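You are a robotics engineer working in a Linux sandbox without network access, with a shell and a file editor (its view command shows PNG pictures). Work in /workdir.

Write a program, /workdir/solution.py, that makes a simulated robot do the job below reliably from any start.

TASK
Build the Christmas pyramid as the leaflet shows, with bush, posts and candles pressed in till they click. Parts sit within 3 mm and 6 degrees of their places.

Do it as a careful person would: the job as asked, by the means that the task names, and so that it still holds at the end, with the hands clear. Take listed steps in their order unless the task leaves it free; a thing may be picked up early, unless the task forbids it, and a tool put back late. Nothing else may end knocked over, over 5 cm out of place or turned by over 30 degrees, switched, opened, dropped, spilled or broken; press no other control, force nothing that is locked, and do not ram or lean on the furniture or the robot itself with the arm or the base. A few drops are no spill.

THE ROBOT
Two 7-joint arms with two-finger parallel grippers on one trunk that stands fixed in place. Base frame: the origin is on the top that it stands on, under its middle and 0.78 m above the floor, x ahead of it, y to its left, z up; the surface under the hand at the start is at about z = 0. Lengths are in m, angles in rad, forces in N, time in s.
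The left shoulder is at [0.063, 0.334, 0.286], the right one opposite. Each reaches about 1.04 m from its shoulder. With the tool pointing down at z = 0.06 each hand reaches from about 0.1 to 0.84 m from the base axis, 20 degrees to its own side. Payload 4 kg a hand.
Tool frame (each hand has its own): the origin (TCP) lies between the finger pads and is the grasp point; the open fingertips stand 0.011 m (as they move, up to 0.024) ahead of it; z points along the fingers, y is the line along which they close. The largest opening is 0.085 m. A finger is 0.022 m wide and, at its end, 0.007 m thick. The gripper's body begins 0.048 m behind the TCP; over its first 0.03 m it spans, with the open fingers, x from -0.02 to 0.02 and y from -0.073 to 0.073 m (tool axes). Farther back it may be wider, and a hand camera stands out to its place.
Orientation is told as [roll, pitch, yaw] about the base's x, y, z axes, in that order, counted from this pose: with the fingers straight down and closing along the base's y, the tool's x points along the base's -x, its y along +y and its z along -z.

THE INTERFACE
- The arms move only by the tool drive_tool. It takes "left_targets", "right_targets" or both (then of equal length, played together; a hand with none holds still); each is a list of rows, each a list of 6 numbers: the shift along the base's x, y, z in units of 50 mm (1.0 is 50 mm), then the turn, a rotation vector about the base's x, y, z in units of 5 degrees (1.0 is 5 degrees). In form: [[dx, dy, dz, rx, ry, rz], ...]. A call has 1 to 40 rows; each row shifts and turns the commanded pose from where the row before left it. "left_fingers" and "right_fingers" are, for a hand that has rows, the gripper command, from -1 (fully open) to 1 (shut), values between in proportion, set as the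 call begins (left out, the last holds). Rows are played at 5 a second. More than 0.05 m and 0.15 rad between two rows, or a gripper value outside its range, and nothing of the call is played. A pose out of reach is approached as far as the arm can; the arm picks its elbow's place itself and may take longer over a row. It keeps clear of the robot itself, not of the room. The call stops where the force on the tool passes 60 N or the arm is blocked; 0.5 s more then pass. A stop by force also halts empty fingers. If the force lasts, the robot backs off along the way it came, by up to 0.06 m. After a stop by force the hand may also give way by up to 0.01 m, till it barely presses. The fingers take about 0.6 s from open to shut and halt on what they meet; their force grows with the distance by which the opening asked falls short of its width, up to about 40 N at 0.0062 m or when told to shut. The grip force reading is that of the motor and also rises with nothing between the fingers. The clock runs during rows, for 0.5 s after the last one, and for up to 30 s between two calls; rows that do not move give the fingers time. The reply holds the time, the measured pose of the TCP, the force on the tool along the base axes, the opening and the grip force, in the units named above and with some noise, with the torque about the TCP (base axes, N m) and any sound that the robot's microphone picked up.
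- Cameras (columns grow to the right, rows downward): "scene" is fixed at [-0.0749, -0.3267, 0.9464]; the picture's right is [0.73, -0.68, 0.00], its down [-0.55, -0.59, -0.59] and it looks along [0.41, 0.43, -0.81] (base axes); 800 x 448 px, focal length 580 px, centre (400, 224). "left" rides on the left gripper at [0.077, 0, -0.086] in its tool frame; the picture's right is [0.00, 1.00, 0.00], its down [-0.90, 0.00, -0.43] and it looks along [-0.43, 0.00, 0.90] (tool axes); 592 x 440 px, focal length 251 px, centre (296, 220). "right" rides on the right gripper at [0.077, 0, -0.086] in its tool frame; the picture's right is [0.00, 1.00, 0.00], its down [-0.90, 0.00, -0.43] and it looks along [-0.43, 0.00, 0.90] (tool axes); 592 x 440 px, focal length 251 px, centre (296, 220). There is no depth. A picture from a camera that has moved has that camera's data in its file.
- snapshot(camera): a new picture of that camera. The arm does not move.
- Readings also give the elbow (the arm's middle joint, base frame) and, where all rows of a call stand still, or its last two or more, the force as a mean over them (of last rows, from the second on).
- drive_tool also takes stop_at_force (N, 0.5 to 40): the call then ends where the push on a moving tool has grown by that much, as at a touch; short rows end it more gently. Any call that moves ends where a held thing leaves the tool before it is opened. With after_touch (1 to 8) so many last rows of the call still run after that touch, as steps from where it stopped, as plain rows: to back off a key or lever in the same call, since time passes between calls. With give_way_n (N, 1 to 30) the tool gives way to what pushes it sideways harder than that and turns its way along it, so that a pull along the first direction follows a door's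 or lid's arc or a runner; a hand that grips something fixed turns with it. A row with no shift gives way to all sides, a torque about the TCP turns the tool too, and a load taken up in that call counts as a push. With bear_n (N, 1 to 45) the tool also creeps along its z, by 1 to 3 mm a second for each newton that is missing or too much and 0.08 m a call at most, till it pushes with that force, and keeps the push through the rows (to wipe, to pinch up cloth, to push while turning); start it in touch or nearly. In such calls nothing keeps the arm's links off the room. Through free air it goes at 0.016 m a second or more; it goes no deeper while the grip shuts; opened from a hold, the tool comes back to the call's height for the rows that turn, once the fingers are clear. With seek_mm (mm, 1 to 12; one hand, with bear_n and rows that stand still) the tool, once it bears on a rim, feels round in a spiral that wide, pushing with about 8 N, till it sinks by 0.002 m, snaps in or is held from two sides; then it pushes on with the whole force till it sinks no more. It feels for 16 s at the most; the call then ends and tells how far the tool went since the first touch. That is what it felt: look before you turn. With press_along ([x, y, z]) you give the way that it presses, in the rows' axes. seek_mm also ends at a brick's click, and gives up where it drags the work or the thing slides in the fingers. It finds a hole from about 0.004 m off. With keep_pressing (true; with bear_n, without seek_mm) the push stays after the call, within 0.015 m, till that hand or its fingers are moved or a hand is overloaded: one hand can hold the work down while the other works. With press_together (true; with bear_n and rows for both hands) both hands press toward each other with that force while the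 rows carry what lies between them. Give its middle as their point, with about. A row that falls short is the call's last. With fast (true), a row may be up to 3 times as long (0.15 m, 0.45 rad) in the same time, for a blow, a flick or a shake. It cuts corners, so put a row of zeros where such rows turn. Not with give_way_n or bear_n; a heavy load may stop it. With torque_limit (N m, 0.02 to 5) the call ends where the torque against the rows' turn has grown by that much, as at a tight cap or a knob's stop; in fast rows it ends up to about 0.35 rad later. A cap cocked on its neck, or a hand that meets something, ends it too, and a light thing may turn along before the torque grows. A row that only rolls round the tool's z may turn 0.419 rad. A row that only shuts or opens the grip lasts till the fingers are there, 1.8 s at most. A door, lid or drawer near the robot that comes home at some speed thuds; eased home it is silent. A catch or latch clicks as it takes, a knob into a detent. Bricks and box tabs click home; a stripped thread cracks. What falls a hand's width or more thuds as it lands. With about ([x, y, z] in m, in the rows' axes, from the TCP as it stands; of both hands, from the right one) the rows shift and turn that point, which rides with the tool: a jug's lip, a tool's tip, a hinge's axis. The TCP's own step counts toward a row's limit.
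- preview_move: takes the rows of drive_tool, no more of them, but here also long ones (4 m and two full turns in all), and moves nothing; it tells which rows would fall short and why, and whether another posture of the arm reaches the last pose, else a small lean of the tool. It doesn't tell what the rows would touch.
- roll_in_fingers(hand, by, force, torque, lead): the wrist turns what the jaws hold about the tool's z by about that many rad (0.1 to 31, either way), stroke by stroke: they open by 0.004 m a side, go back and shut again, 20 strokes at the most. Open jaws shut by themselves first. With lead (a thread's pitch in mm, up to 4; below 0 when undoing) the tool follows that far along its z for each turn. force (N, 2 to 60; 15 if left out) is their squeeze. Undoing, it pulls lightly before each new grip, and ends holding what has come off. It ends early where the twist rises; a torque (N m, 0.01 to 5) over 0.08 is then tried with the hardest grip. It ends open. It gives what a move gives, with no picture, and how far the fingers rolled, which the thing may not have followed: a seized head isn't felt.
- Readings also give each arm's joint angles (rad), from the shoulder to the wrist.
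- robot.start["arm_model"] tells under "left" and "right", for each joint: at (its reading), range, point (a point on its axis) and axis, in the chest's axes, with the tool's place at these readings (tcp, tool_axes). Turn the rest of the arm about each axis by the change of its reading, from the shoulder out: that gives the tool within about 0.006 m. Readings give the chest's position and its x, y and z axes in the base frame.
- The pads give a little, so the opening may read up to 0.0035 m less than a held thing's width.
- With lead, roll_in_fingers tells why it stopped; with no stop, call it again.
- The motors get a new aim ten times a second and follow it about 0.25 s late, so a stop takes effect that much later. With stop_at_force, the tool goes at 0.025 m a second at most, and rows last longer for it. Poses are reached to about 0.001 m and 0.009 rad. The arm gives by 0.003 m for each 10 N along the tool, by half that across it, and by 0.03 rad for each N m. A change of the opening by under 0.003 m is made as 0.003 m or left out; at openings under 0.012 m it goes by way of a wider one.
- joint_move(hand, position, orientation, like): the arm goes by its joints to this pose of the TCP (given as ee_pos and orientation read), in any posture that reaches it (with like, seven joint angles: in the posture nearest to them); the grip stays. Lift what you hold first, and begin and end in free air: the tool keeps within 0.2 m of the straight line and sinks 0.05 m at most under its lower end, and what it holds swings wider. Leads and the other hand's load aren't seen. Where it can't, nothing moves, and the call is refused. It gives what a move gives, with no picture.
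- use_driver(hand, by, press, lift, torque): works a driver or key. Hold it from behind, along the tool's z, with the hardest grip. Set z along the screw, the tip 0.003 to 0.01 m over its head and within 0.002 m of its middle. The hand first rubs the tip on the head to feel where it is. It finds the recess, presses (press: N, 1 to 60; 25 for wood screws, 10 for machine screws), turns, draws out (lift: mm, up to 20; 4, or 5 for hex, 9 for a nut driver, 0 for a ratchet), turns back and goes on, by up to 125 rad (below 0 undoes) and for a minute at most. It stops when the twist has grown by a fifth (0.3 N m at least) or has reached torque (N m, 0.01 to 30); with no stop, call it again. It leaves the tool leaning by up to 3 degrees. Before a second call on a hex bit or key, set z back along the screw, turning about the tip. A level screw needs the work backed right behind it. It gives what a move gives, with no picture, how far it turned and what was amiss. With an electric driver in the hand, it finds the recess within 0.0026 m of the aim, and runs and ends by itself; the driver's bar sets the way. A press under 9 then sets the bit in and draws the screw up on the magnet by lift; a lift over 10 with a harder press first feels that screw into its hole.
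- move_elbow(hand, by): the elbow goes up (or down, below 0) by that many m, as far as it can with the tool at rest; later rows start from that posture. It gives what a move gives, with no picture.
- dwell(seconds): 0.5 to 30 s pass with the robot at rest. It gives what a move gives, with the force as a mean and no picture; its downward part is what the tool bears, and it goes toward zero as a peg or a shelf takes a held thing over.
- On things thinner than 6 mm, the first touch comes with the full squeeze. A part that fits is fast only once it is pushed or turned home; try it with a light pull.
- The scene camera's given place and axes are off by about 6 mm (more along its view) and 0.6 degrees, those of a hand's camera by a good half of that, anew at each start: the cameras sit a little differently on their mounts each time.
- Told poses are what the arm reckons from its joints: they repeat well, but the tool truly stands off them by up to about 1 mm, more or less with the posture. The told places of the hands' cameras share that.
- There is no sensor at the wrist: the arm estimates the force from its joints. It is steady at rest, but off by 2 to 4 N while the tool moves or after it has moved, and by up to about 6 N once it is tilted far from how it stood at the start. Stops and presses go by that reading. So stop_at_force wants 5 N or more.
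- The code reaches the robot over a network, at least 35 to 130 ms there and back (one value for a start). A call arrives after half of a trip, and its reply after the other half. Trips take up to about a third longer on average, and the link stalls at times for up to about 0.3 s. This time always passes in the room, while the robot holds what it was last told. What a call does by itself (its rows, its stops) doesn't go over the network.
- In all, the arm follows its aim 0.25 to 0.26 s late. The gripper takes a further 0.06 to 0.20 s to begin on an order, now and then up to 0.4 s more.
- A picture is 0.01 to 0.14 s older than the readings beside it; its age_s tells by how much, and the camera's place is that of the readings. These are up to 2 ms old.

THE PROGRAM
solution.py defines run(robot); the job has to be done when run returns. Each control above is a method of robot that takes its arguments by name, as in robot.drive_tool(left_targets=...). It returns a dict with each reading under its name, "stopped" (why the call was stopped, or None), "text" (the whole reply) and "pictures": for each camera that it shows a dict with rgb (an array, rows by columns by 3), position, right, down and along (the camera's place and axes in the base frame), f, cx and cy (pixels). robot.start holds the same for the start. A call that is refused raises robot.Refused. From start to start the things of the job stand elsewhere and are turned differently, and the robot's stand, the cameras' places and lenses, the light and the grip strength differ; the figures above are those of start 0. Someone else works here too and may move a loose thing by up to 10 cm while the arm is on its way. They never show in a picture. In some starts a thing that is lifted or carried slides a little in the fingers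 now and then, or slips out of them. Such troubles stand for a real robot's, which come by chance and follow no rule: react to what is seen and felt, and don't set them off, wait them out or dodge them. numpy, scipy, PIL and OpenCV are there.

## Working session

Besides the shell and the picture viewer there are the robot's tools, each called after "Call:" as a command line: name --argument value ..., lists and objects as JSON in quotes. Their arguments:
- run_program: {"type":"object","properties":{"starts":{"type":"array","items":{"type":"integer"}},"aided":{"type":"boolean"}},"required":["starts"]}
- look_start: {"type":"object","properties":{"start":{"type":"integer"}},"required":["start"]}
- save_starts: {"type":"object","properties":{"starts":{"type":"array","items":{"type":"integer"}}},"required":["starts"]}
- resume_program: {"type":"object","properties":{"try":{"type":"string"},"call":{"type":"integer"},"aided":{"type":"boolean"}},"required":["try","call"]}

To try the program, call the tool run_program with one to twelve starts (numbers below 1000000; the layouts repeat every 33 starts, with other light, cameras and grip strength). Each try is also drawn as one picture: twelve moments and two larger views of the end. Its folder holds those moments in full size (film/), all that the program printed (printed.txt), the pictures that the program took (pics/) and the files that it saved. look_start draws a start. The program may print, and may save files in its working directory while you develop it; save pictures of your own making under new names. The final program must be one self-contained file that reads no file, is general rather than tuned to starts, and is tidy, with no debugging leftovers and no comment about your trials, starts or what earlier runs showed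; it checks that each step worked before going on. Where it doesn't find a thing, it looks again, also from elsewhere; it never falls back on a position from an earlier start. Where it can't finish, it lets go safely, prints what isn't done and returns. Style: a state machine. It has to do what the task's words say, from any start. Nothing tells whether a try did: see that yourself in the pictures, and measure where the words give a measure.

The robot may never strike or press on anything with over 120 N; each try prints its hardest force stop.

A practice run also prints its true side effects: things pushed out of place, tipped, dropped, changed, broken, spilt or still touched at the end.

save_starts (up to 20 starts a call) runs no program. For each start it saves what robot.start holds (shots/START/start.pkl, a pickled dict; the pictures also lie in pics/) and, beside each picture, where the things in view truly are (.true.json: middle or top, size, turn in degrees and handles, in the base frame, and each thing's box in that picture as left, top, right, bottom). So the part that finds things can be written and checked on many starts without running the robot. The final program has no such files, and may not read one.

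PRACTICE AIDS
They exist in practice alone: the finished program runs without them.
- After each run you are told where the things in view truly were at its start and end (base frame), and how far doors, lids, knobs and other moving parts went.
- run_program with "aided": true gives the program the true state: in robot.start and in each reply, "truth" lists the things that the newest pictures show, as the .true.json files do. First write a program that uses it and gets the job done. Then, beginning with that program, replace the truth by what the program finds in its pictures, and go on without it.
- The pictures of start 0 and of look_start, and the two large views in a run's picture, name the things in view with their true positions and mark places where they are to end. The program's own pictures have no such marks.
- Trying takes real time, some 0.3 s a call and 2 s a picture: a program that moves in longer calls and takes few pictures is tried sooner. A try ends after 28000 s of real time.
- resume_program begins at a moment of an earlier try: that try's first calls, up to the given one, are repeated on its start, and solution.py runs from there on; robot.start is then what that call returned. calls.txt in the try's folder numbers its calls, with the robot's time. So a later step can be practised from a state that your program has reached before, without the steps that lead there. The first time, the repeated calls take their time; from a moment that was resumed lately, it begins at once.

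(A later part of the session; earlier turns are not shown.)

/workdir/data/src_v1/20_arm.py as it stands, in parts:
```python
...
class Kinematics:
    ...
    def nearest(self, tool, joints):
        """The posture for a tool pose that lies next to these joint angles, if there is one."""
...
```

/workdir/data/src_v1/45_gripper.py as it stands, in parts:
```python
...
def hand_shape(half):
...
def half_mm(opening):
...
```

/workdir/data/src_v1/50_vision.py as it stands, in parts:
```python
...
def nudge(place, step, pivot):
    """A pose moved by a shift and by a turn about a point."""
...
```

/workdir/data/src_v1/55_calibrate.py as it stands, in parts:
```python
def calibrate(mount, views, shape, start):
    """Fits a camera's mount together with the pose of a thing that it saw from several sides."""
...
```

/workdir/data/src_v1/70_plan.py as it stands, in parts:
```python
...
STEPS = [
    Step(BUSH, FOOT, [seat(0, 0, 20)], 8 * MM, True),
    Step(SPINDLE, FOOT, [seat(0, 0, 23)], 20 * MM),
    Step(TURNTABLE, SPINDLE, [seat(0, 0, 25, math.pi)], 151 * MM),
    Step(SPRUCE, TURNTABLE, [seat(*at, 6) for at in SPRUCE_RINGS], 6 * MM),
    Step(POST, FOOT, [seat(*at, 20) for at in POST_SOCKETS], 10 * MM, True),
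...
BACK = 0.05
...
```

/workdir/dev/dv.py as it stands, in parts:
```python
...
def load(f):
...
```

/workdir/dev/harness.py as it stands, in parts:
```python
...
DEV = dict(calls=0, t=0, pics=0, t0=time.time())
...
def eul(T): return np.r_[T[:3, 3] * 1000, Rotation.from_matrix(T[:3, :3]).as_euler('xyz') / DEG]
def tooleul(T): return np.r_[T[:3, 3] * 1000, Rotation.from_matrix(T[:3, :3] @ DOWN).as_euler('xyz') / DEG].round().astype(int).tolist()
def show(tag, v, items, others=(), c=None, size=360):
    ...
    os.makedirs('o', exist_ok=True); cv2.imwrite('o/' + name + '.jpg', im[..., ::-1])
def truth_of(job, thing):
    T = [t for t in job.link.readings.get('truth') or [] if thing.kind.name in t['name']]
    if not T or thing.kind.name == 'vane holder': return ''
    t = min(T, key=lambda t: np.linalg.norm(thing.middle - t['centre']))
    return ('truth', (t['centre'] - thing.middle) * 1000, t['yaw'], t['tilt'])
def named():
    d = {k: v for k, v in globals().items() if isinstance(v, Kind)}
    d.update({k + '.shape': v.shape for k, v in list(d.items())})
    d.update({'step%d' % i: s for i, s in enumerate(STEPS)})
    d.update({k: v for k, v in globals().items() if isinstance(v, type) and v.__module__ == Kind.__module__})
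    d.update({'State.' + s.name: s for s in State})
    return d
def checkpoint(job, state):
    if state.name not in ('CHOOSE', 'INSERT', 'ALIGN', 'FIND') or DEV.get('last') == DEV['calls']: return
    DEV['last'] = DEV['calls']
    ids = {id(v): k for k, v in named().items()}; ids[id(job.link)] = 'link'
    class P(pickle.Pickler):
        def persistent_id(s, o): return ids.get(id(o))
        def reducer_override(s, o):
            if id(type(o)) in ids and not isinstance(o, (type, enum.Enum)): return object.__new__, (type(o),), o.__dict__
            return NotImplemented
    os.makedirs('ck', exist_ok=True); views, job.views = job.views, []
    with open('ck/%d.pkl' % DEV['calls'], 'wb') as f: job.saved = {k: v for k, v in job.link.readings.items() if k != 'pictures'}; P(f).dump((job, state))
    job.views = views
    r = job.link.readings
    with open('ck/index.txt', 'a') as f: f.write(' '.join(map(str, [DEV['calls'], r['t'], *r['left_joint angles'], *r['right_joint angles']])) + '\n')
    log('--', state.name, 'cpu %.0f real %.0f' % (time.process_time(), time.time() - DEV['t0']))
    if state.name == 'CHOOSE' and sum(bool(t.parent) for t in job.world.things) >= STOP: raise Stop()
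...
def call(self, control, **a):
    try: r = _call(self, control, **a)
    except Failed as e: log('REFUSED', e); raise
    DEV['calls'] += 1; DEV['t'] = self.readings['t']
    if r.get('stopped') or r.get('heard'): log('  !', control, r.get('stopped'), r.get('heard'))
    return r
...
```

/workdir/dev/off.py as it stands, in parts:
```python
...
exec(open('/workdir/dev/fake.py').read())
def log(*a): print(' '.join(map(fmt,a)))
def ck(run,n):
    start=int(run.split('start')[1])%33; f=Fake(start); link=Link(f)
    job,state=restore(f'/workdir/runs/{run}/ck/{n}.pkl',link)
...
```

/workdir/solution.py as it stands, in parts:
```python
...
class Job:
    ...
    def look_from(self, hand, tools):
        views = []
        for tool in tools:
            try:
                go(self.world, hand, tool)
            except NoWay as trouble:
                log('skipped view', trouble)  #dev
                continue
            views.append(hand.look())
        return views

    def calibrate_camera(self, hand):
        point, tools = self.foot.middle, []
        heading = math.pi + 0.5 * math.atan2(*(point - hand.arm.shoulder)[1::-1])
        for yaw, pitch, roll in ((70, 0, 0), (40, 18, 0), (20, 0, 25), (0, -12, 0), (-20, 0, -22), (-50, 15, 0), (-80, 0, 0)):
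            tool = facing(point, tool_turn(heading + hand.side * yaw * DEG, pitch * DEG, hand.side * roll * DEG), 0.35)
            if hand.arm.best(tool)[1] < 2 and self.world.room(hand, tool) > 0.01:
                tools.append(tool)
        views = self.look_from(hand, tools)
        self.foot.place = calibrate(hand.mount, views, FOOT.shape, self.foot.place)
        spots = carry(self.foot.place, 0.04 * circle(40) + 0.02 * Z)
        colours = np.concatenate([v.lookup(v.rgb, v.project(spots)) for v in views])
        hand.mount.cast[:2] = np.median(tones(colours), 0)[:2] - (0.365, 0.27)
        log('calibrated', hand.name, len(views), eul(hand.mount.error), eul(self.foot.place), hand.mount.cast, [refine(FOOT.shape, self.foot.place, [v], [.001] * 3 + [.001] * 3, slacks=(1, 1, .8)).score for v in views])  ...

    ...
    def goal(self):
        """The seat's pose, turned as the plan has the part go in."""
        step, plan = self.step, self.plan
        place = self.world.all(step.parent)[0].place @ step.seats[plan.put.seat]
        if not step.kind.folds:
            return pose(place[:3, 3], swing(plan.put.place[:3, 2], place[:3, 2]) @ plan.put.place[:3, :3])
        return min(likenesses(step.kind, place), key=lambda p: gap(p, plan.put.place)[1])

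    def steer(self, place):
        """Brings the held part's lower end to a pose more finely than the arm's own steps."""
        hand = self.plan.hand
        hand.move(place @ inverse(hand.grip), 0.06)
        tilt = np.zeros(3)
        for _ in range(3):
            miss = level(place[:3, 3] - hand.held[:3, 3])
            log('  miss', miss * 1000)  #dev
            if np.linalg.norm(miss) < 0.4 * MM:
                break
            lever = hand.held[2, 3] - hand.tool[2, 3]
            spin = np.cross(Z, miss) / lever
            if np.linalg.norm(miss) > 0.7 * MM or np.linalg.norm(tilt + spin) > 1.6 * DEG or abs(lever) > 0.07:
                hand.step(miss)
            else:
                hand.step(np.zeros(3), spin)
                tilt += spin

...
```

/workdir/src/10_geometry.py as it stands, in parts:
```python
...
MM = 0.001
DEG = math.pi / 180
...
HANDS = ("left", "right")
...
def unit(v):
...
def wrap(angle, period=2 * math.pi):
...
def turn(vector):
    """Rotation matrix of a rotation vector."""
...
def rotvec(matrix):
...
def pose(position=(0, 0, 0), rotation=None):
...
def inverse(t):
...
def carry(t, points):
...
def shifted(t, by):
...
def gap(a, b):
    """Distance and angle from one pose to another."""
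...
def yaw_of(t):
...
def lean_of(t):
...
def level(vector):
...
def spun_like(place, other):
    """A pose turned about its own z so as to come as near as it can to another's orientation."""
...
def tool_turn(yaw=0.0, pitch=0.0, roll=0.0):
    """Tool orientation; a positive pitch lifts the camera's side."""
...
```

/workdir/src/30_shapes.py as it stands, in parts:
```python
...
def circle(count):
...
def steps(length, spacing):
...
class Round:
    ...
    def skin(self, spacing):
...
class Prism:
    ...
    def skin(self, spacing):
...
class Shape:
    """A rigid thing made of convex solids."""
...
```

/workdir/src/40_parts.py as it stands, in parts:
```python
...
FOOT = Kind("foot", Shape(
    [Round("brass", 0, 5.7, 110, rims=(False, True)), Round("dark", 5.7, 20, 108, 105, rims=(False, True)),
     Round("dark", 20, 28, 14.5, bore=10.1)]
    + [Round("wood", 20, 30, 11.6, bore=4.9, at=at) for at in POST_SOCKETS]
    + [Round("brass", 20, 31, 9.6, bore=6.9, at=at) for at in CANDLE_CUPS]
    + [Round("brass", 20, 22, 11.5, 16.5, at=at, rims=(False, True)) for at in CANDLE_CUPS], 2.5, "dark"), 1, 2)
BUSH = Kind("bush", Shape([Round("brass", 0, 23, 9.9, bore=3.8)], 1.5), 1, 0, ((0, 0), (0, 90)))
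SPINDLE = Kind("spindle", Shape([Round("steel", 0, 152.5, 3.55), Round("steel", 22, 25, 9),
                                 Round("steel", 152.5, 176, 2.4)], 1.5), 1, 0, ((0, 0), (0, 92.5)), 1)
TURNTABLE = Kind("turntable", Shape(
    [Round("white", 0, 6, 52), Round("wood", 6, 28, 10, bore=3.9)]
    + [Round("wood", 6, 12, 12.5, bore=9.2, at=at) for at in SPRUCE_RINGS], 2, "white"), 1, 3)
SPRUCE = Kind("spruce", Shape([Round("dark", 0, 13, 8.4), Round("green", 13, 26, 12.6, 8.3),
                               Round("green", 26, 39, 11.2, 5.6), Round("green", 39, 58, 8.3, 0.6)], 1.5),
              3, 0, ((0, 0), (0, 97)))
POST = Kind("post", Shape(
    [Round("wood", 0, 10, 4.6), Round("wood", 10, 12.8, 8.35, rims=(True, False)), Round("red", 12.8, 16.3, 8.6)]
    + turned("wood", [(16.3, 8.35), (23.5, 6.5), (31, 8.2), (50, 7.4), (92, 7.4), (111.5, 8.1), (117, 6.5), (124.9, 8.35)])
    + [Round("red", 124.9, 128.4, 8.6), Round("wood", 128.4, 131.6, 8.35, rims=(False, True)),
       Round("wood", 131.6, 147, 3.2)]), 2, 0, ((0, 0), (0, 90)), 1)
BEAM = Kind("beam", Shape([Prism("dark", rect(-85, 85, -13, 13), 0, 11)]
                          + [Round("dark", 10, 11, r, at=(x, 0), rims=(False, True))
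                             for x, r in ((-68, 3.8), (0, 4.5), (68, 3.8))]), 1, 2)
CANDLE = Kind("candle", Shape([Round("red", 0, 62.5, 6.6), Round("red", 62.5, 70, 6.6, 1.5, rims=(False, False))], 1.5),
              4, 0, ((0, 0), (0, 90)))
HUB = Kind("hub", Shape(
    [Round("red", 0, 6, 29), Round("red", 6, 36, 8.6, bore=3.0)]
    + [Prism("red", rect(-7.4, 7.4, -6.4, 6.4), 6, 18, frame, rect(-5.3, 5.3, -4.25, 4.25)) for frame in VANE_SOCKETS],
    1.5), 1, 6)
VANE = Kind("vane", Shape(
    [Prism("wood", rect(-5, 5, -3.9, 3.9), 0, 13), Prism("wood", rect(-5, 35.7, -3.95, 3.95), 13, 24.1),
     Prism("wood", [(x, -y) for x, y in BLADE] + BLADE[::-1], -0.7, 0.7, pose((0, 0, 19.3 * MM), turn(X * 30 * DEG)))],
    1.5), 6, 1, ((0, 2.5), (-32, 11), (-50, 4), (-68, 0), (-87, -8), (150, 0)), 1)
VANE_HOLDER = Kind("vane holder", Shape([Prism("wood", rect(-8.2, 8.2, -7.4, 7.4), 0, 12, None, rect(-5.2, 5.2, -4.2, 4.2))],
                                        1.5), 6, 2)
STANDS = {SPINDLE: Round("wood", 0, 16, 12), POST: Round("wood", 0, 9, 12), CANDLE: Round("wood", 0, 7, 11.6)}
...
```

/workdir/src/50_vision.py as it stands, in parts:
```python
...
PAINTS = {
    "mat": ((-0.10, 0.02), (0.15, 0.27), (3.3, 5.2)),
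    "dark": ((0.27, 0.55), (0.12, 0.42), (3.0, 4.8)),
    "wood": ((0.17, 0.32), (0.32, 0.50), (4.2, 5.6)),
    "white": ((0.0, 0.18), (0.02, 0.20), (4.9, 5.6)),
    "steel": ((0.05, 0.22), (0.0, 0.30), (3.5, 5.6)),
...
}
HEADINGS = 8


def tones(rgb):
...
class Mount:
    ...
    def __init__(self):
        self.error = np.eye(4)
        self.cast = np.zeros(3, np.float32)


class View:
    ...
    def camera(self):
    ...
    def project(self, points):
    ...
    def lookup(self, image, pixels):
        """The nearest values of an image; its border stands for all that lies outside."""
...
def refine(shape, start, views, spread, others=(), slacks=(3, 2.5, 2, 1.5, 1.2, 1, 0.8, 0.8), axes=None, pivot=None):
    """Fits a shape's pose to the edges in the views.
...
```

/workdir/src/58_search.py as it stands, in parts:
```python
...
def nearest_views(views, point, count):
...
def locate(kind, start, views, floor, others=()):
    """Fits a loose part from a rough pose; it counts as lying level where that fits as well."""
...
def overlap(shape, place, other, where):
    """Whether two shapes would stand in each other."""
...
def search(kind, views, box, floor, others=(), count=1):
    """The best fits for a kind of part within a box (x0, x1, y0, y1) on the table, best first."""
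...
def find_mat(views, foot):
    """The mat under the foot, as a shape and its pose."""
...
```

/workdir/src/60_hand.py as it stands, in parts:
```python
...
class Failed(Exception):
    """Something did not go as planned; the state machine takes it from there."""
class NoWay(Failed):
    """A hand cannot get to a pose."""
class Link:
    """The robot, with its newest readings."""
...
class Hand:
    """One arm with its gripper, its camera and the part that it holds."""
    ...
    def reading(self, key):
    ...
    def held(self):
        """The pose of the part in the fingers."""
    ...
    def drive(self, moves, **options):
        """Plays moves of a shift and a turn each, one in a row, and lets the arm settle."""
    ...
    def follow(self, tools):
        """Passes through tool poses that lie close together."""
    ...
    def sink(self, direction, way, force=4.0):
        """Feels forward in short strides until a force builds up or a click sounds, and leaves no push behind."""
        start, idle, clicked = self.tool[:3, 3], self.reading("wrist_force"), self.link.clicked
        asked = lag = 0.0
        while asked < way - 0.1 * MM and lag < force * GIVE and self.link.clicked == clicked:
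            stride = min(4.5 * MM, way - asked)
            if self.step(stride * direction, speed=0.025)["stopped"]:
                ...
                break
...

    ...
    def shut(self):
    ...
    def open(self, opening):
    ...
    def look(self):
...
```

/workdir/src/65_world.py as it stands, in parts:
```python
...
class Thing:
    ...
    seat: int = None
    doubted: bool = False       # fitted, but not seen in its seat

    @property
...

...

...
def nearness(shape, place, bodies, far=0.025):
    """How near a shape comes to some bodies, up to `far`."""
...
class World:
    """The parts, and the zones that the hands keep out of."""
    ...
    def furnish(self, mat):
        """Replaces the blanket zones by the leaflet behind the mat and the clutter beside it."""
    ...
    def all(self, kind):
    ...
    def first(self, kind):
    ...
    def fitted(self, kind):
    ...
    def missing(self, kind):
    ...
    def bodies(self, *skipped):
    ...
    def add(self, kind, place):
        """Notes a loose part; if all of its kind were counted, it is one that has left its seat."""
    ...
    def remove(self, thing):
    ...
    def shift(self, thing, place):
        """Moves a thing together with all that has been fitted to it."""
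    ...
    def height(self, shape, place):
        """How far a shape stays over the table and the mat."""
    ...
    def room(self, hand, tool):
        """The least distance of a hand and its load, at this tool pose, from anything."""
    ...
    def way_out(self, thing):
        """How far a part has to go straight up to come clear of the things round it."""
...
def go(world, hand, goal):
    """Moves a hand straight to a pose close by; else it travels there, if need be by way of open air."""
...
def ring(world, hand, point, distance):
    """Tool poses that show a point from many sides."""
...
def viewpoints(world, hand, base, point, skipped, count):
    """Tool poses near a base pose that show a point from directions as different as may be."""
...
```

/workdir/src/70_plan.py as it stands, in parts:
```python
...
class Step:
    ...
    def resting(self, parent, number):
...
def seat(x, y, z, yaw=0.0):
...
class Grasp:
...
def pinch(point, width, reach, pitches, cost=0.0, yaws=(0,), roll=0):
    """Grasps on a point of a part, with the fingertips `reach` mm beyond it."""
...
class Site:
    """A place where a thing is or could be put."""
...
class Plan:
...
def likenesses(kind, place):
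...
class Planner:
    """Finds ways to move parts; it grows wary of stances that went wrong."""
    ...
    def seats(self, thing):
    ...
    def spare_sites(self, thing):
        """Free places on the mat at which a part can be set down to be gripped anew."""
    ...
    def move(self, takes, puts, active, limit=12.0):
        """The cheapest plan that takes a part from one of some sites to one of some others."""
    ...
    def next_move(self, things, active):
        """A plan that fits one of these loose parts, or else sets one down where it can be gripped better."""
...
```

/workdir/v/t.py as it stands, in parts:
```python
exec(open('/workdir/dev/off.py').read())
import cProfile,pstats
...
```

```bash
cd /workdir && cat > src/75_measure.py <<'EOF'


# ---------------------------------------------------------------- keeping track of the parts

FOUND = 0.42    # the score from which a fit is believed


def around(point, reach):
    return point[0] - reach, point[0] + reach, point[1] - reach, point[1] + reach


def best_fit(fits):
    return max(fits, key=lambda fit: fit.score)


def occluders(world, thing):
    """What may hide a thing; a part in the fingers moves with the camera."""
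    holders = [hand for hand in world.hands if hand.load and hand.load is not thing]
    return world.bodies(thing, *(h.load for h in holders)) + [(h.load.kind.shape, h.grip, True) for h in holders]


def fit_grip(world, hand, view, grip, point):
    """The held part's pose in the fingers, and whether it has slid from an earlier grip."""
    shape, others, start = hand.load.kind.shape, occluders(world, hand.load), view.tool @ grip
    axes, pivot = view.tool[:3, :3], carry(start, point)

    def fit_from(place, loose, **options):
        spread = (loose * MM, 0.5 * MM, (loose - 0.5) * MM, 0.7 * DEG, 1.5 * loose * DEG, 0.7 * DEG)
        return refine(shape, place, [view], spread, others, axes=axes, pivot=point, **options)

    notch = min(6 * DEG, 5 * MM / np.linalg.norm(shape.sparse - point, axis=1).max())
    slides = [nudge(start, np.r_[axes @ (x * MM, 0, z * MM), axes[:, 1] * k * notch], pivot)
              for x, z in ((0, 0), (0, 3.5), (0, 7), (0, 11), (0, -4), (4, 2), (-4, 2))
              for k in (0, 1, -1, 2.2, -2.2, 3.7, -3.7, 5.5, -5.5)]
    rough = sorted((fit_from(place, 2, slacks=(3, 2, 1.5)) for place in slides), key=lambda fit: -fit.score)
    kept, slid = fit_from(start, 1), best_fit(fit_from(fit.place, 1.5) for fit in rough[:4])
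    log('grip', kept.score, kept.count, eul(inverse(view.tool) @ kept.place @ inverse(grip)), 'slid', slid.score, eul(inverse(view.tool) @ slid.place @ inverse(grip)), truth_of(hand.link, Thing(hand.load.kind, kept.place)), detail=slid.score < kept.score + 0.04)  #dev
    return (slid, True) if slid.score > kept.score + 0.04 else (kept, False)


def track_foot(world, views):
    foot = world.first(FOOT)
    fit = refine(FOOT.shape, foot.place, views, [2 * MM] * 2 + [0.7 * MM] + [0.05 * DEG] * 2 + [1.5 * DEG], occluders(world, foot))
    log('foot', fit.score, fit.count, eul(fit.place), detail=fit.score > 0.55)  #dev
    if fit.count < 100:
        return
    if fit.score < FOUND:
        fit = best_fit([fit, *search(FOOT, views, around(foot.middle, 0.15), lambda _: foot.place[2, 3])])
    if fit.score > FOUND:
        world.shift(foot, min(likenesses(FOOT, fit.place), key=lambda place: gap(place, foot.place)[1]))


def track_spindle(world, views):
    """Finds how the spindle leans in its bush; tells whether it was seen."""
    spindle, pivot = world.first(SPINDLE), 0.01 * Z
    upright, others = STEPS[SPINDLE].resting(spindle.parent, 0), occluders(world, spindle)
    starts = [nudge(upright, np.r_[0, 0, 0, lean * DEG], carry(upright, pivot)) for lean in [0 * X, *0.8 * circle(6)]]
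    fits = [refine(SPINDLE.shape, start, views, [0.3 * MM] * 3 + [0.5 * DEG] * 2 + [0.01 * DEG], others, pivot=pivot)
            for start in starts]
    fit = max(fits, key=lambda fit: fit.score - 0.02 * (lean_of(fit.place) / DEG) ** 2)
    seen = fit.score > 0.35 and lean_of(fit.place) < 2.5 * DEG
    log('spindle', fit.score, fit.count, eul(fit.place), truth_of(world.hands[0].link, Thing(SPINDLE, fit.place)), detail=fit.score > 0.5)  #dev
    for v in views: show('spindle', v, [(SPINDLE.shape, fit.place)], others, carry(fit.place, 0.16 * Z))  #dev
    if seen:
        world.shift(spindle, fit.place)
    return seen


def track_rotor(world, rotor, views):
    """Finds how the turntable or the hub has turned and tipped; tells whether it was seen."""
    kind, others, period = rotor.kind, occluders(world, rotor), 2 * math.pi / rotor.kind.folds
    centre = STEPS[SPINDLE].resting(world.first(FOOT), 0) @ STEPS[kind].seats[0]
    spread = [1 * MM] * 2 + [0.6 * MM] + [1.2 * DEG] * 2 + [8 * DEG]
    starts = [pose(centre[:3, 3], turn(Z * (yaw_of(rotor.place) + angle))) for angle in (steps(period, 9 * DEG) - 0.5) * period]
    fit = best_fit(refine(kind.shape, start, views, spread, others) for start in [rotor.place, *starts])
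    log(kind.name, fit.score, fit.count, eul(fit.place), truth_of(world.hands[0].link, Thing(kind, fit.place)), detail=fit.score > 0.55 and gap(fit.place, rotor.place)[1] < 3 * DEG)  #dev
    if fit.score < FOUND or fit.count < 60:
        return False
    place = min(likenesses(kind, fit.place), key=lambda p: gap(p, rotor.place)[1])
    riders = [t for t in world.things if t.parent is rotor and not t.doubted]
    if gap(place, rotor.place)[1] > 6 * DEG and 0 < len(riders) < kind.folds:
        solid = world.bodies(*riders, *(hand.load for hand in world.hands))
        place = max(likenesses(kind, place), key=lambda p: sum(
            refine(t.kind.shape, p @ inverse(rotor.place) @ t.place, views, [1 * MM] * 3 + [2 * DEG] * 3, solid).score
            for t in riders))
    world.shift(rotor, place)
    return True


def in_seat(world, thing, views):
    """Whether the views show a fitted part in its seat; None where they show too little of it."""
    kind, step = thing.kind, STEPS[thing.kind]
    rest = step.resting(thing.parent, thing.seat)
    if kind in (TURNTABLE, HUB):
        track_rotor(world, thing, views)
        rest = spun_like(rest, thing.place)
    lean = 0.6 * DEG if kind is SPINDLE else 2 * DEG
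    fit = refine(kind.shape, rest, views, [1.2 * MM] * 3 + [lean] * 2 + [2.5 * DEG], occluders(world, thing), pivot=0 * Z)
    distance, angle = gap(rest, fit.place)
    good = fit.score > FOUND and distance < 3.5 * MM and angle < 6 * DEG
    log('seat?', kind.name, thing.seat, good, fit.score, fit.count, eul(inverse(rest) @ fit.place), truth_of(world.hands[0].link, Thing(kind, fit.place)), detail=good and fit.score > 0.52)  #dev
    for v in views[:1 if good else 3]: show('seat', v, [(kind.shape, fit.place)], occluders(world, thing))  #dev
    if fit.count < 30:
        return None
    if good and kind not in (SPINDLE, TURNTABLE, HUB) and not thing.fast:
        thing.place = fit.place
    return good


def stuck(world, thing, views):
    """The best fit for a part that stands above its seat."""
    step = STEPS[thing.kind]
    rest = spun_like(step.resting(thing.parent, thing.seat), thing.place)
    return best_fit(refine(thing.kind.shape, shifted(rest, rise * Z), views, [3 * MM] * 3 + [8 * DEG] * 3, occluders(world, thing))
                    for rise in np.arange(4 * MM, step.depth + 3 * MM, 4 * MM))


def review_fitted(world, views):
    """Doubts the fitted parts that are not seen in their seats, and frees those that are seen beside them."""
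    track_foot(world, views)
    for thing in [t for kind in STEPS for t in world.fitted(kind)]:
        near = nearest_views(views, thing.middle, 5)
        verdict = in_seat(world, thing, near) if near and thing in world.things and not thing.fast else None
        if verdict is not None:
            thing.doubted = not verdict
        if verdict is False:
            fit = stuck(world, thing, near)
            log('stuck?', fit.score, eul(fit.place))  #dev
            if fit.score > 0.55 and not np.less(gap(fit.place, thing.place), (3.5 * MM, 8 * DEG)).all():
                world.remove(thing)
                world.add(thing.kind, fit.place)


def review_loose(world, things, views):
    """Corrects the poses of loose parts that the views show well, and forgets those that are gone."""
    for thing in things:
        near = nearest_views(views, thing.middle, 4)
        if len(near) >= 2:
            fit = locate(thing.kind, thing.place, near, world.floor, occluders(world, thing))
            if fit.count > 60 and fit.score > 0.55:
                thing.place = fit.place
            elif fit.count > 100 and fit.score < 0.25 and thing.kind is not VANE_HOLDER:
                log('gone', thing.kind.name, fit.score, fit.count, eul(thing.place))  #dev
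                world.remove(thing)


def find_missing(world, views, box, mirages):
    """Adds the missing parts that the views show; gives the places of matches too poor to be believed."""
    leads = []
    for kind in (TURNTABLE, HUB, BEAM, POST, SPINDLE, CANDLE, SPRUCE, VANE, BUSH, VANE_HOLDER):
        for model in (stood(kind), kind) if kind in STANDS else (kind,):
            wanted, doubted = world.missing(kind), [t for t in world.all(kind) if t.doubted]
            if not wanted:
                break
            fits = search(model, views, box, world.floor, world.bodies(*doubted), wanted)
            log('found', kind.name, [f.score for f in fits[:wanted + 1]], [eul(f.place).round().astype(int).tolist() for f in fits[:wanted]] if kind is not VANE_HOLDER else '')  #dev
            fits = [fit for fit in fits if sum(other is kind and gap(fit.place, place)[0] < 0.015 for other, place in mirages) < 2
                    and not any(overlap(kind.shape, fit.place, *t.body) for t in doubted)]
            for fit in fits[:wanted]:
                if fit.score > FOUND + 0.08 * bool(doubted):
                    world.add(kind, fit.place)
                    if model is not kind:
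                        world.stands.append((Shape([STANDS[kind]]), fit.place))
                elif kind is not VANE_HOLDER:
                    leads.append(fit)
    return [fit.place[:3, 3] for fit in sorted(leads, key=lambda fit: -fit.score) if fit.score > 0.3]
EOF
cat > src/80_job.py <<'EOF'


# ---------------------------------------------------------------- the job

class State(enum.Enum):
    SURVEY = enum.auto()        # look over the whole table
    SEARCH = enum.auto()        # look round one spot
    FIND = enum.auto()          # bring the list of parts up to date from those pictures
    CHOOSE = enum.auto()        # plan the leaflet's next step
    APPROACH = enum.auto()      # hover over the part and measure it
    GRASP = enum.auto()
    ALIGN = enum.auto()         # carry it over its seat and measure both
    INSERT = enum.auto()
    SET_DOWN = enum.auto()      # put it on the mat, to be gripped anew
    RELEASE = enum.auto()
    CHECK = enum.auto()         # see that it sits in its seat
    PRESS = enum.auto()         # press on a part that has not clicked yet
    SQUARE = enum.auto()        # turn the turntable or the hub back to where the leaflet has it
    INSPECT = enum.auto()       # look round the finished pyramid
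    RECOVER = enum.auto()
    FINISH = enum.auto()
    END = enum.auto()


SURVEY_SPOTS = [(0.23, 0.57, 0), (0.40, 0.52, 10), (0.40, 0.32, 10), (0.40, 0.10, 10), (0.25, 0.08, 0)]
HOPS = np.concatenate([[0 * X], 1.1 * MM * circle(8)[[0, 4, 2, 6, 1, 5, 3, 7]], 2.1 * MM * circle(12)])
MOST_MISHAPS, MOST_SEARCHES = 40, 4


class Job:
    def __init__(self, robot):
        self.link = Link(robot)
        self.hands = [Hand(self.link, name) for name in HANDS]
        self.world = World(self.hands)
        self.planner = Planner(self.world)
        self.hand = self.hands[0]       # the one that works; the other is parked
        self.plan = self.part = None
        self.grip = None                # as it was taken, or as it was last seen to have slid
        self.stance = None              # while the fingers are round a part
        self.views, self.box, self.spot = [], None, None
        self.mishaps, self.mirages = [], []
        self.surveys = self.searches = self.tries = self.squarings = 0
        self.inspected = self.quitting = False

    def run(self, state=State.SURVEY):
        while state is not State.END:
            checkpoint(self, state)  #dev
            try:
                state = getattr(self, "on_" + state.name.lower())()
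            except Failed as trouble:
                print(f"{state.name.lower()}: {trouble}")
                log('FAILED', state.name, trouble)  #dev
                self.mishaps.append(state)
                self.quitting |= len(self.mishaps) >= MOST_MISHAPS
                state = State.RECOVER if len(self.mishaps) < MOST_MISHAPS + 3 else State.FINISH

    # ------------------------------------------------------------ moving and looking

    def park(self, hand):
        place = pose((0.30, 0.63 * hand.side, 0.33), tool_turn(math.pi + 0.5 * hand.side))
        if gap(hand.tool, place)[0] > 0.02:
            go(self.world, hand, place)

    def use(self, hand):
        self.park(next(other for other in self.hands if other is not hand))
        self.hand = hand

    def look_from(self, tools):
        views = []
        for tool in tools:
            try:
                go(self.world, self.hand, tool)
            except NoWay as trouble:
                log('skipped view', trouble)  #dev
                continue
            views.append(self.hand.look())
        return views

    def look_round(self, point, distance, stride):
        if len(ring(self.world, self.hand, point, distance)) < 5:
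            self.use(min(self.hands, key=lambda hand: np.linalg.norm(level(hand.arm.shoulder - point) - 0.2 * -X)))
        self.views = self.look_from(ring(self.world, self.hand, point, distance)[::stride])
        self.box, self.spot = around(point, 0.2), None

    def calibrate_camera(self):
        foot, mount = self.world.first(FOOT), self.hand.mount
        views = self.look_from(ring(self.world, self.hand, foot.middle, 0.35))
        if len(views) < 4:
            raise Failed("too few views of the foot")
        foot.place = calibrate(mount, views, FOOT.shape, foot.place)
        spots = carry(foot.place, 0.04 * circle(40) + 0.02 * Z)
        colours = np.concatenate([view.lookup(view.rgb, view.project(spots)) for view in views])
        mount.cast[:2] = np.median(tones(colours), 0)[:2] - np.mean(PAINTS["dark"], 1)[:2] + (0.045, 0)
        mount.known = True
        log('calibrated', self.hand.name, len(views), eul(mount.error), eul(foot.place), mount.cast, min(refine(FOOT.shape, foot.place, [v], [.001] * 6, slacks=(1, 1, .8)).score for v in views))  #dev

    def measure_grip(self, view):
        """Tells whether the held part could be seen."""
        fit, slid = fit_grip(self.world, self.hand, view, self.grip, self.plan.grasp.point)
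        show('grip', view, [(self.part.kind.shape, fit.place)], occluders(self.world, self.part))  #dev
        if fit.score < 0.35:
            return False
        self.hand.grip = inverse(view.tool) @ fit.place
        self.part.place = self.hand.held
        if slid:
            self.grip = self.hand.grip
        return True

    def measure_seat(self, views):
        """Measures the grip, the foot and what the held part is to go on."""
        world, kind = self.world, self.part.kind
        if not self.measure_grip(views[-1]):
            raise Failed(f"the {kind.name} is not seen in the fingers")
        track_foot(world, views)
        parent = SPINDLE if kind in THREADED else STEPS[kind].parent
        if parent is SPINDLE and not track_spindle(world, views):
            raise Failed("the spindle is not seen")
        if parent in THREADED and not track_rotor(world, world.first(parent), views):
            raise Failed(f"the {parent.name} is not seen")

    # ------------------------------------------------------------ fitting a part

    def goal(self):
        """The seat's pose, turned as the plan has the part go in."""
        kind, put = self.part.kind, self.plan.put
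        place = self.world.first(STEPS[kind].parent).place @ STEPS[kind].seats[put.site.seat]
        if not kind.folds:
            return spun_like(place, put.place)
        return min(likenesses(kind, place), key=lambda like: gap(like, put.place)[1])

    def off_plan(self):
        """Whether the hand would stand elsewhere at the seat than where it is known to have room."""
        return not np.less(gap(self.goal() @ inverse(self.hand.grip), self.plan.put.tool), (6 * MM, 4.5 * DEG)).all()

    def replan(self, to_seat=True):
        """Finds a way to put the part as it is now held into a seat, or else on the mat."""
        old, planner = self.plan.grasp, self.planner
        grasp = Grasp(inverse(self.hand.grip), old.point, old.width, old.cost)
        put = to_seat and planner.stance(self.hand, grasp, planner.seats(self.part))
        put = put or planner.stance(self.hand, grasp, planner.spare_sites(self.part))
        if not put:
            raise Failed(f"no place to put the {self.part.kind.name}")
        self.plan = Plan(self.hand, grasp, self.plan.take, put)
        log('REPLAN', put.site.seat, put.cost, tooleul(put.tool))  #dev
        return State.SET_DOWN if put.site.seat is None else State.ALIGN

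    def steer(self, place):
        """Brings the held part's lower end to a pose more finely than the arm's own steps."""
        hand, tilt = self.hand, np.zeros(3)
        hand.move(place @ inverse(hand.grip), 0.06)
        for _ in range(3):
            miss = level(place[:3, 3] - hand.held[:3, 3])
            log('  miss', miss * 1000, detail=True)  #dev
            if np.linalg.norm(miss) < 0.4 * MM:
                break
            lever = hand.held[2, 3] - hand.tool[2, 3]
            spin = np.cross(Z, miss) / lever
            if np.linalg.norm(miss) > 0.7 * MM or np.linalg.norm(tilt + spin) > 1.6 * DEG or abs(lever) > 0.07:
                hand.step(miss)
            else:
                hand.step(np.zeros(3), spin)
                tilt += spin

    def work_in(self, way, spare=2 * MM):
        """Lowers the held part by a vector, or to within `spare` of that; where it stands on a rim, it tries beside."""
        hand, down = self.hand, unit(way)
        end, last = hand.tool[:3, 3] + way, HOPS[0]
        for hop in HOPS[:21 if self.tries else 9]:
            if hop.any():
                hand.drive([np.r_[-2.5 * MM * down, 0, 0, 0], np.r_[hop - last, 0, 0, 0]])
            hand.sink(down, (end - hand.tool[:3, 3]) @ down)
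            log('  in', np.linalg.norm(way) * 1000, 'hop', hop[:2] * 1000, 'left', (end - hand.tool[:3, 3]) @ down * 1000, 'off', (hand.held[:3, 3] - self.goal()[:3, 3]) * 1000, detail=not hop.any() and (end - hand.tool[:3, 3]) @ down < spare)  #dev
            if (end - hand.tool[:3, 3]) @ down < spare:
                return
            if not hop.any(): show('blocked', hand.look(), [(self.part.kind.shape, hand.held)], (), hand.held[:3, 3]); log('  truth', truth_of(self.link, self.part))  #dev
            last = hop
        raise Failed(f"the {self.part.kind.name} does not go in")

    def thread(self, goal):
        """Passes the held part over the spindle's tip and shoulder."""
        spindle = self.world.first(SPINDLE).place
        self.steer(pose(carry(spindle, (TIP + 3 * MM) * Z), goal[:3, :3]))
        self.work_in(-11 * MM * spindle[:3, 2])
        self.work_in(-(TIP - SHOULDER - 3 * MM) * spindle[:3, 2])

    def reach_in(self, stance, tool):
        self.hand.move(shifted(tool, 0.03 * stance.away))
        self.stance = stance
        self.hand.move(tool, 0.05, stop_at_force=12)

    def let_go(self):
        stance, self.stance, self.hand.load = self.stance, None, None
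        self.hand.open(stance.opening)
        self.hand.move(shifted(self.hand.tool, BACK * stance.away), 0.06)

    def count_as_fitted(self):
        part, step = self.part, STEPS[self.part.kind]
        part.parent, part.seat = self.world.first(step.parent), self.plan.put.site.seat
        part.place = step.resting(part.parent, part.seat)
        if part.kind in (TURNTABLE, HUB):
            part.place = spun_like(part.place, self.hand.tool @ self.hand.grip)
        part.fast = step.clicks and self.link.clicked

    def askew(self):
        """By how much the part's full rotor is turned from where the leaflet has it."""
        rotor = self.part.parent
        if rotor.kind not in THREADED or len(self.world.fitted(self.part.kind)) < self.part.kind.count:
            return 0.0
        wanted = self.world.first(FOOT).place @ STEPS[rotor.kind].seats[0]
        return wrap(yaw_of(rotor.place) - yaw_of(wanted), 2 * math.pi / rotor.kind.folds)

    def undone(self):
        """The parts that are not known to be home, in the leaflet's order."""
        home = {kind: sum(t.fast or not step.clicks for t in self.world.fitted(kind)) for kind, step in STEPS.items()}
        return [kind for kind in STEPS for _ in range(kind.count - home[kind])]

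    # ------------------------------------------------------------ states

    def on_survey(self):
        world, self.views = self.world, []
        aside, yaw = (0.04 * math.sin(2.1 * self.surveys) * (X + Y), math.pi + 0.4 * math.sin(1.3 * self.surveys))
        self.surveys += 1
        for hand in sorted(self.hands, key=lambda hand: hand is not self.hand):
            self.use(hand)
            self.views += self.look_from([pose(aside + (x, y * hand.side, 0.3), tool_turn(yaw, pitch * DEG))
                                          for x, y, pitch in SURVEY_SPOTS])
            if not world.first(FOOT):
                fits = search(FOOT, self.views, (0.2, 0.55, -0.3, 0.35), lambda _: 0.008)
                log('foot', [f.score for f in fits[:2]])  #dev
                if fits and fits[0].score > 0.2:
                    world.add(FOOT, min(likenesses(FOOT, fits[0].place), key=lambda place: abs(yaw_of(place))))
            if world.first(FOOT) and not hand.mount.known:
                self.calibrate_camera()
        if not all(hand.mount.known for hand in self.hands):
            raise Failed("the foot has not been seen by both hands")
        foot = world.first(FOOT).place
        if not world.mat:
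            world.furnish(find_mat(self.views, foot))
        self.box, self.spot = (0.03, 0.62, foot[1, 3] - 0.55, foot[1, 3] + 0.6), None
        return State.FIND

    def on_search(self):
        self.look_round(self.spot, 0.3, 2)
        return State.FIND

    def on_inspect(self):
        self.inspected = True
        self.look_round(self.world.first(FOOT).middle + 0.1 * Z, 0.3, 1)
        return State.FIND

    def on_find(self):
        world = self.world
        review_fitted(world, self.views)
        review_loose(world, [t for t in world.things if not t.parent and t.kind is not FOOT], self.views)
        leads = find_missing(world, self.views, self.box, self.mirages)
        self.views = []
        if not any(world.missing(kind) for kind in STEPS):
            return State.CHOOSE
        self.searches += 1
        if self.searches <= MOST_SEARCHES:
            self.spot = next(iter(leads + [t.middle for t in world.things if t.doubted]), None)
            return State.SEARCH if self.spot is not None and self.searches % 2 else State.SURVEY
        for thing in world.things:
            if thing.doubted:
                print(f"a {thing.kind.name} went into its seat but could not be seen there")
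                thing.doubted = False
        return State.CHOOSE

    def on_choose(self):
        world, undone = self.world, self.undone()
        if self.quitting or not undone:
            return State.FINISH if self.quitting or self.inspected else State.INSPECT
        kind = undone[0]
        self.part = next((t for t in world.fitted(kind) if STEPS[kind].clicks and not t.fast), None)
        if self.part:
            return State.PRESS
        loose = world.loose(kind)
        if not loose:
            return State.SURVEY if self.searches <= MOST_SEARCHES else State.FINISH
        in_the_way = [t for t in loose if np.linalg.norm(level(t.middle - world.first(FOOT).middle)) < 0.11]
        self.plan = self.planner.next_move(in_the_way[:1] or loose, self.hand)
        if not self.plan:
            self.spot = loose[self.searches % len(loose)].middle
            self.searches += 1
            print(f"no way to take a {kind.name} to its place")
            return State.SEARCH if self.searches <= MOST_SEARCHES else State.FINISH
        self.part, self.tries = self.plan.take.site.thing, 0
        p = self.plan; log('PLAN', kind.name, p.hand.name, 'seat', p.put.site.seat, 'cost', p.take.cost, p.put.cost, 'grasp', tooleul(p.grasp.tool), 'take', tooleul(p.take.tool), round(p.take.opening * 1000), 'put', tooleul(p.put.tool), round(p.put.opening * 1000))  #dev
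        return State.APPROACH

    def on_approach(self):
        world, take, part = self.world, self.plan.take, self.part
        self.use(self.plan.hand)
        self.hand.open(take.opening)
        point, place, views = carry(take.place, self.plan.grasp.point), take.place, []
        for side_view in (True, False):
            hover = shifted(place @ self.plan.grasp.tool, BACK * take.away)
            if side_view:
                views = self.look_from(viewpoints(world, self.hand, hover, point, [part], 1))
            else:
                go(world, self.hand, hover)
                views.append(self.hand.look())
            if not views:
                continue
            fit = locate(part.kind, place, views, world.floor, occluders(world, part))
            log('close', fit.score, fit.count, 'moved', eul(inverse(take.place) @ fit.place), truth_of(self.link, Thing(part.kind, fit.place)), detail=fit.score > 0.55)  #dev
            show('close', views[-1], [(part.kind.shape, fit.place)], occluders(world, part))  #dev
            if fit.score < (0.3 if side_view else 0.38):
                self.spot = part.middle
                self.mirages.append((part.kind, part.place))
                world.remove(part)
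                raise Failed(f"the {part.kind.name} is not where it was")
            if not side_view:
                part.place = place = fit.place if part.kind.folds else spun_like(fit.place, take.place)
        near = [t for t in world.things if not t.parent and t.kind is not FOOT and t is not part and math.dist(t.middle, point) < 0.08]
        review_loose(world, near, views)
        if not np.less(gap(place @ self.plan.grasp.tool, take.tool), (5 * MM, 7 * DEG)).all():
            log('replanning', gap(place @ self.plan.grasp.tool, take.tool))  #dev
            self.planner.failures.append((self.hand, take.tool))
            return State.CHOOSE
        return State.GRASP

    def on_grasp(self):
        hand, part, grasp = self.hand, self.part, self.plan.grasp
        tool = part.place @ grasp.tool
        self.reach_in(self.plan.take, tool)
        off = inverse(tool) @ hand.tool
        hand.shut()
        log('grasped', hand.opening * 1000, 'of', grasp.width * 1000, eul(off), hand.reading('wrist_force'), detail=True)  #dev
        if abs(hand.opening - grasp.width + 0.5 * MM) > 3.5 * MM:
            raise Failed(f"the fingers missed the {part.kind.name}")
        self.grip = hand.grip = inverse(grasp.tool @ pose(off[:3, 3] * (1, 0, 1), turn(rotvec(off) * Y)))
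        hand.load, self.stance = part, None
        hand.step(self.world.way_out(part) * Z, speed=0.06)
        if not self.measure_grip(hand.look()):
            raise Failed(f"the {part.kind.name} is not seen in the fingers")
        if self.plan.put.site.seat is None:
            return State.SET_DOWN
        return self.replan() if self.off_plan() else State.ALIGN

    def on_align(self):
        world, hand, kind = self.world, self.hand, self.part.kind
        step, threaded = STEPS[kind], kind in THREADED

        def above(height):
            return self.goal() @ pose((step.depth + height) * Z) @ inverse(hand.grip)

        mouth = carry(self.goal(), step.depth * Z)
        hosts = world.all(step.parent) + world.all(BUSH) + world.all(SPINDLE) * threaded
        tools = viewpoints(world, hand, above(0.012), mouth, hosts, 1 + threaded + (self.tries > 0))
        views = self.look_from(tools)
        if len(views) < 1 + threaded:
            views += self.look_from([above(0.05)])
        if not views:
            raise NoWay(f"no view of the {kind.name}'s seat")
        self.measure_seat(views)
        if self.off_plan():
            return self.replan()
        go(world, hand, above(0.012))
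        if not threaded:
            hand.move(above(0.005))
        self.measure_seat(views + [hand.look()])
        return self.replan() if self.off_plan() else State.INSERT

    def on_insert(self):
        hand, kind, goal = self.hand, self.part.kind, self.goal()
        step, axis, self.link.clicked = STEPS[kind], goal[:3, 2], False
        if kind in (TURNTABLE, BEAM):
            self.thread(goal)
        if kind is not TURNTABLE:
            self.steer(goal @ pose((0.018 if kind is BEAM else step.depth + 3 * MM) * Z))
        way = goal[:3, 3] - 1.5 * MM * axis - hand.held[:3, 3]
        self.work_in(way if kind is TURNTABLE else way @ axis * axis, 1.5 * MM + min(0.45 * step.depth, 5 * MM))
        if step.clicks and not self.link.clicked:
            hand.sink(-axis, 0.02, force=28 if hand.tool[2, 2] < -0.95 else 16)
            log('  pressed', self.link.clicked, (hand.held[:3, 3] - goal[:3, 3]) * 1000, detail=self.link.clicked)  #dev
        return State.RELEASE

    def on_set_down(self):
        hand, put = self.hand, self.plan.put
        go(self.world, hand, shifted(put.place, 0.025 * Z) @ inverse(hand.grip))
        self.measure_grip(hand.look())
        hand.move(shifted(put.place, 0.008 * Z) @ inverse(hand.grip), 0.05, stop_at_force=12)
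        hand.sink(-Z, 0.009, force=3)
        self.part.place, self.stance = put.place, put
        self.let_go()
        return State.CHOOSE

    def on_release(self):
        self.count_as_fitted()
        self.plan.put.tool, self.stance = inverse(self.part.parent.place) @ self.hand.tool, self.plan.put
        self.searches, self.squarings, self.inspected = 0, 0, False
        self.let_go()
        self.part.fast &= self.link.clicked
        return State.CHECK

    def on_check(self):
        world, part = self.world, self.part
        views = [self.hand.look()]
        for again in (False, True):
            if again:
                views += self.look_from(viewpoints(world, self.hand, self.hand.tool, part.middle, [part], 2))
            if part.parent.kind in THREADED:
                track_rotor(world, part.parent, views)
            if in_seat(world, part, views) or part.fast:
                log('FITTED', part.kind.name, part.seat, truth_of(self.link, part), 'askew', self.askew() / DEG)  #dev
                return State.SQUARE if abs(self.askew()) > 3 * DEG and self.squarings < 2 else State.CHOOSE
        part.doubted, self.spot = True, part.middle
        raise Failed(f"the {part.kind.name} is not seen in its seat")

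    def on_press(self):
        part = self.part
        top = part.kind.shape.skin[:, 2].max() / MM
        seat_height = STEPS[part.kind].resting(part.parent, part.seat)[2, 3]
        site = Site(part, pose((*carry(part.place, top * MM * Z)[:2], max(seat_height, part.place[2, 3]))))
        for hand in sorted(self.hands, key=lambda hand: hand is not self.hand):
            self.use(hand)
            stance = self.planner.stance(hand, pinch((0, 0, top + 4), 0, 0, (0,))[0], [site])
            if stance:
                go(self.world, hand, shifted(stance.tool, 0.02 * Z))
                hand.shut()
                hand.move(stance.tool, 0.05)
                self.link.clicked = False
                hand.sink(-Z, 0.032, force=46)
                log('  top press', self.link.clicked, (hand.tool[:3, 3] - stance.tool[:3, 3]) * 1000)  #dev
                part.fast = self.link.clicked
                hand.move(shifted(stance.tool, 0.03 * Z))
                break
        if not part.fast:
            part.parent = part.seat = None
            raise Failed(f"the {part.kind.name} did not click")
        part.place = STEPS[part.kind].resting(part.parent, part.seat)
        return State.CHOOSE

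    def on_square(self):
        world, hand, rotor, put = self.world, self.hand, self.part.parent, self.plan.put
        self.squarings += 1
        angle, centre, tool = -self.askew(), rotor.place[:3, 3], rotor.place @ put.tool
        turns = [np.r_[0, 0, 0, angle * share * Z] for share in np.linspace(0, 1, 2 + int(abs(angle) / (2.5 * DEG)))]
        tools, shape = [nudge(tool, by, centre) for by in turns], hand_shape(half_mm(put.opening))
        fixed = [t.body for t in world.things if t is not rotor and t.parent is not rotor]
        log('SQUARE', angle / DEG)  #dev
        if any(hand.arm.nearest(t, hand.joints) is None or nearness(shape, t, fixed) < 2 * MM
               or any(zone.distance(carry(inverse(where) @ t, shape.sparse)).min() < 0 for zone, where in world.zones) for t in tools):
            return State.CHOOSE
        go(world, hand, shifted(tool, BACK * put.away))
        self.reach_in(put, tool)
        hand.shut()
        hand.follow(tools[1:])
        world.shift(rotor, nudge(rotor.place, turns[-1], centre))
        self.let_go()
        return State.CHECK

    def on_recover(self):
        world, hand, failed = self.world, self.hand, self.mishaps[-1]
        if not world.mat:
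            return State.FINISH if self.quitting or self.surveys > MOST_SEARCHES else State.SURVEY
        if hand.has_lost_load:
            hand.load, self.spot = None, level(self.part.middle)
            if failed is State.INSERT:
                self.count_as_fitted()
                self.part.doubted = True
            else:
                world.remove(self.part)
            hand.step(BACK * Z, speed=0.06)
        if hand.load:
            self.tries += 1
            if self.tries > 1:
                self.planner.failures.append((hand, self.plan.put.tool))
            hand.step(world.way_out(self.part) * Z, speed=0.05)
            return self.replan(self.tries < 4 and not self.quitting)
        if self.stance:
            self.let_go()
        elif world.room(hand, hand.tool) < 1 * MM:
            hand.step(0.03 * Z, speed=0.05)
        if failed in (State.APPROACH, State.GRASP) and self.spot is None:
            self.planner.failures.append((self.plan.hand, self.plan.take.tool))
        return State.CHOOSE if self.spot is None or self.quitting else State.SEARCH

    def on_finish(self):
        hand, undone = self.hand, self.undone()
        try:
            if hand.load and not hand.has_lost_load:
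                hand.sink(-Z, self.world.height(*hand.load.body), force=3)
                hand.load = None
                hand.open(hand.opening + 0.012)
                hand.step(BACK * Z, speed=0.06)
            hand.load = None
            self.park(hand)
        except Failed as trouble:
            print(f"finish: {trouble}")
        print("not done: " + ", ".join(kind.name for kind in undone) if undone else "the pyramid is built")
        return State.END


def run(robot):
    Job(robot).run()
EOF
python3 - <<'EOF'
p='/workdir/src/65_world.py'; s=open(p).read()
s=s.replace("""    doubted: bool = False       # fitted, but not seen in its seat
""","""    fast: bool = False          # it has clicked
    doubted: bool = False       # fitted, but not seen in its seat
""")
open(p,'w').write(s)
p='/workdir/src/50_vision.py'; s=open(p).read()
s=s.replace("""        self.cast = np.zeros(3, np.float32)
""","""        self.cast = np.zeros(3, np.float32)
        self.known = False
""")
open(p,'w').write(s)
p='/workdir/src/80_job.py'; s=open(p).read()
s=s.replace("np.median(tones(colours), 0)[:2] - np.mean(PAINTS[\"dark\"], 1)[:2] + (0.045, 0)","np.median(tones(colours), 0)[:2] - FOOT_TONE")
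s=s.replace("np.linalg.norm(level(hand.arm.shoulder - point) - 0.2 * -X)","math.dist(hand.arm.shoulder, point)")
open(p,'w').write(s)
p='/workdir/src/50_vision.py'; s=open(p).read()
s=s.replace("HEADINGS = 8\n","FOOT_TONE = (0.365, 0.27)\nHEADINGS = 8\n")
open(p,'w').write(s)
p='/workdir/dev/harness.py'; s=open(p).read()
s=s.replace('''def log(*a):
    with open('log.txt', 'a') as f: f.write('%d/%d ' % (DEV['calls'], DEV['t']) + ' '.join(map(fmt, a)) + '\\n')''','''def log(*a, detail=False):
    with open('log.txt', 'a') as f: f.write('%d/%d %s' % (DEV['calls'], DEV['t'], '~' * bool(detail)) + ' '.join(map(fmt, a)) + '\\n')''')
s=s.replace("def truth_of(job, thing):\n    T = [t for t in job.link.readings","def truth_of(link, thing):\n    T = [t for t in link.readings")
s=s.replace("enumerate(STEPS)","enumerate(STEPS.values())")
s=s.replace("('CHOOSE', 'INSERT', 'ALIGN', 'FIND')","('CHOOSE', 'INSERT', 'ALIGN', 'FIND', 'RECOVER')")
s=s.replace("views, job.views = job.views, []","views = job.views").replace("    job.views = views\n","")
s=s.replace("log('--', state.name, 'cpu %.0f real %.0f' % (time.process_time(), time.time() - DEV['t0']))","log('--', state.name, 'cpu %.0f real %.0f' % (time.process_time(), time.time() - DEV['t0']), detail=True)")
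s=s.replace("if r.get('stopped') or r.get('heard'): log('  !', control, r.get('stopped'), r.get('heard'))","if r.get('stopped') or r.get('heard'): log('  !', control, r.get('stopped'), r.get('heard'), detail=not r.get('stopped') and r.get('heard') == 'snap')")
open(p,'w').write(s)
p='/workdir/dev/off.py'; s=open(p).read()
s=s.replace("def log(*a): print","def log(*a,detail=False): print")
open(p,'w').write(s)
EOF
cat > lg.sh <<'EOF'
#!/bin/bash
# lg.sh run [from-call] [to-call] [all] : compact log ('all' = with detail lines)
sed 's/stopped in row [0-9]* ([a-z]* hand): //; s/; the commanded pose.*//; s/ None//g; s/-0\.00/0/g; s/0\.00/0/g; s/-0\.0\([] ]\)/0\1/g; s/, / /g' /workdir/runs/$1/log.txt | awk -F/ -v n=${2:-0} -v m=${3:-99999} '!(($1+0<n || $1+0>m) && $1 ~ /^[0-9]+$/)' | { if [ -n "$4" ]; then cat; else grep -v '^[0-9/]* ~'; fi; } | cut -c1-${W:-170}
EOF
./build.sh dev; grep -n "heard" runs/01*/log.txt | head -3; grep -h '  !' runs/0*/log.txt | cut -d' ' -f2- | cut -c1-200 | sort | uniq -c | sort -rn | head
```

```text
2242 solution.py
     11   ! drive_tool None snap
      3   ! drive_tool stopped in row 3 (right hand): it sank and bears again, or is held from two sides; the commanded pose is now the measured one None
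      1   ! drive_tool stopped in row 4 (right hand): the force on the tool changed by as much as was asked; the commanded pose now lies on the row's line, as far along as the tool got None
      1   ! drive_tool stopped in row 10 (right hand): the force on the tool passed its limit at 63 N (the readings are from after the stop); the commanded pose is now the measured one None
```

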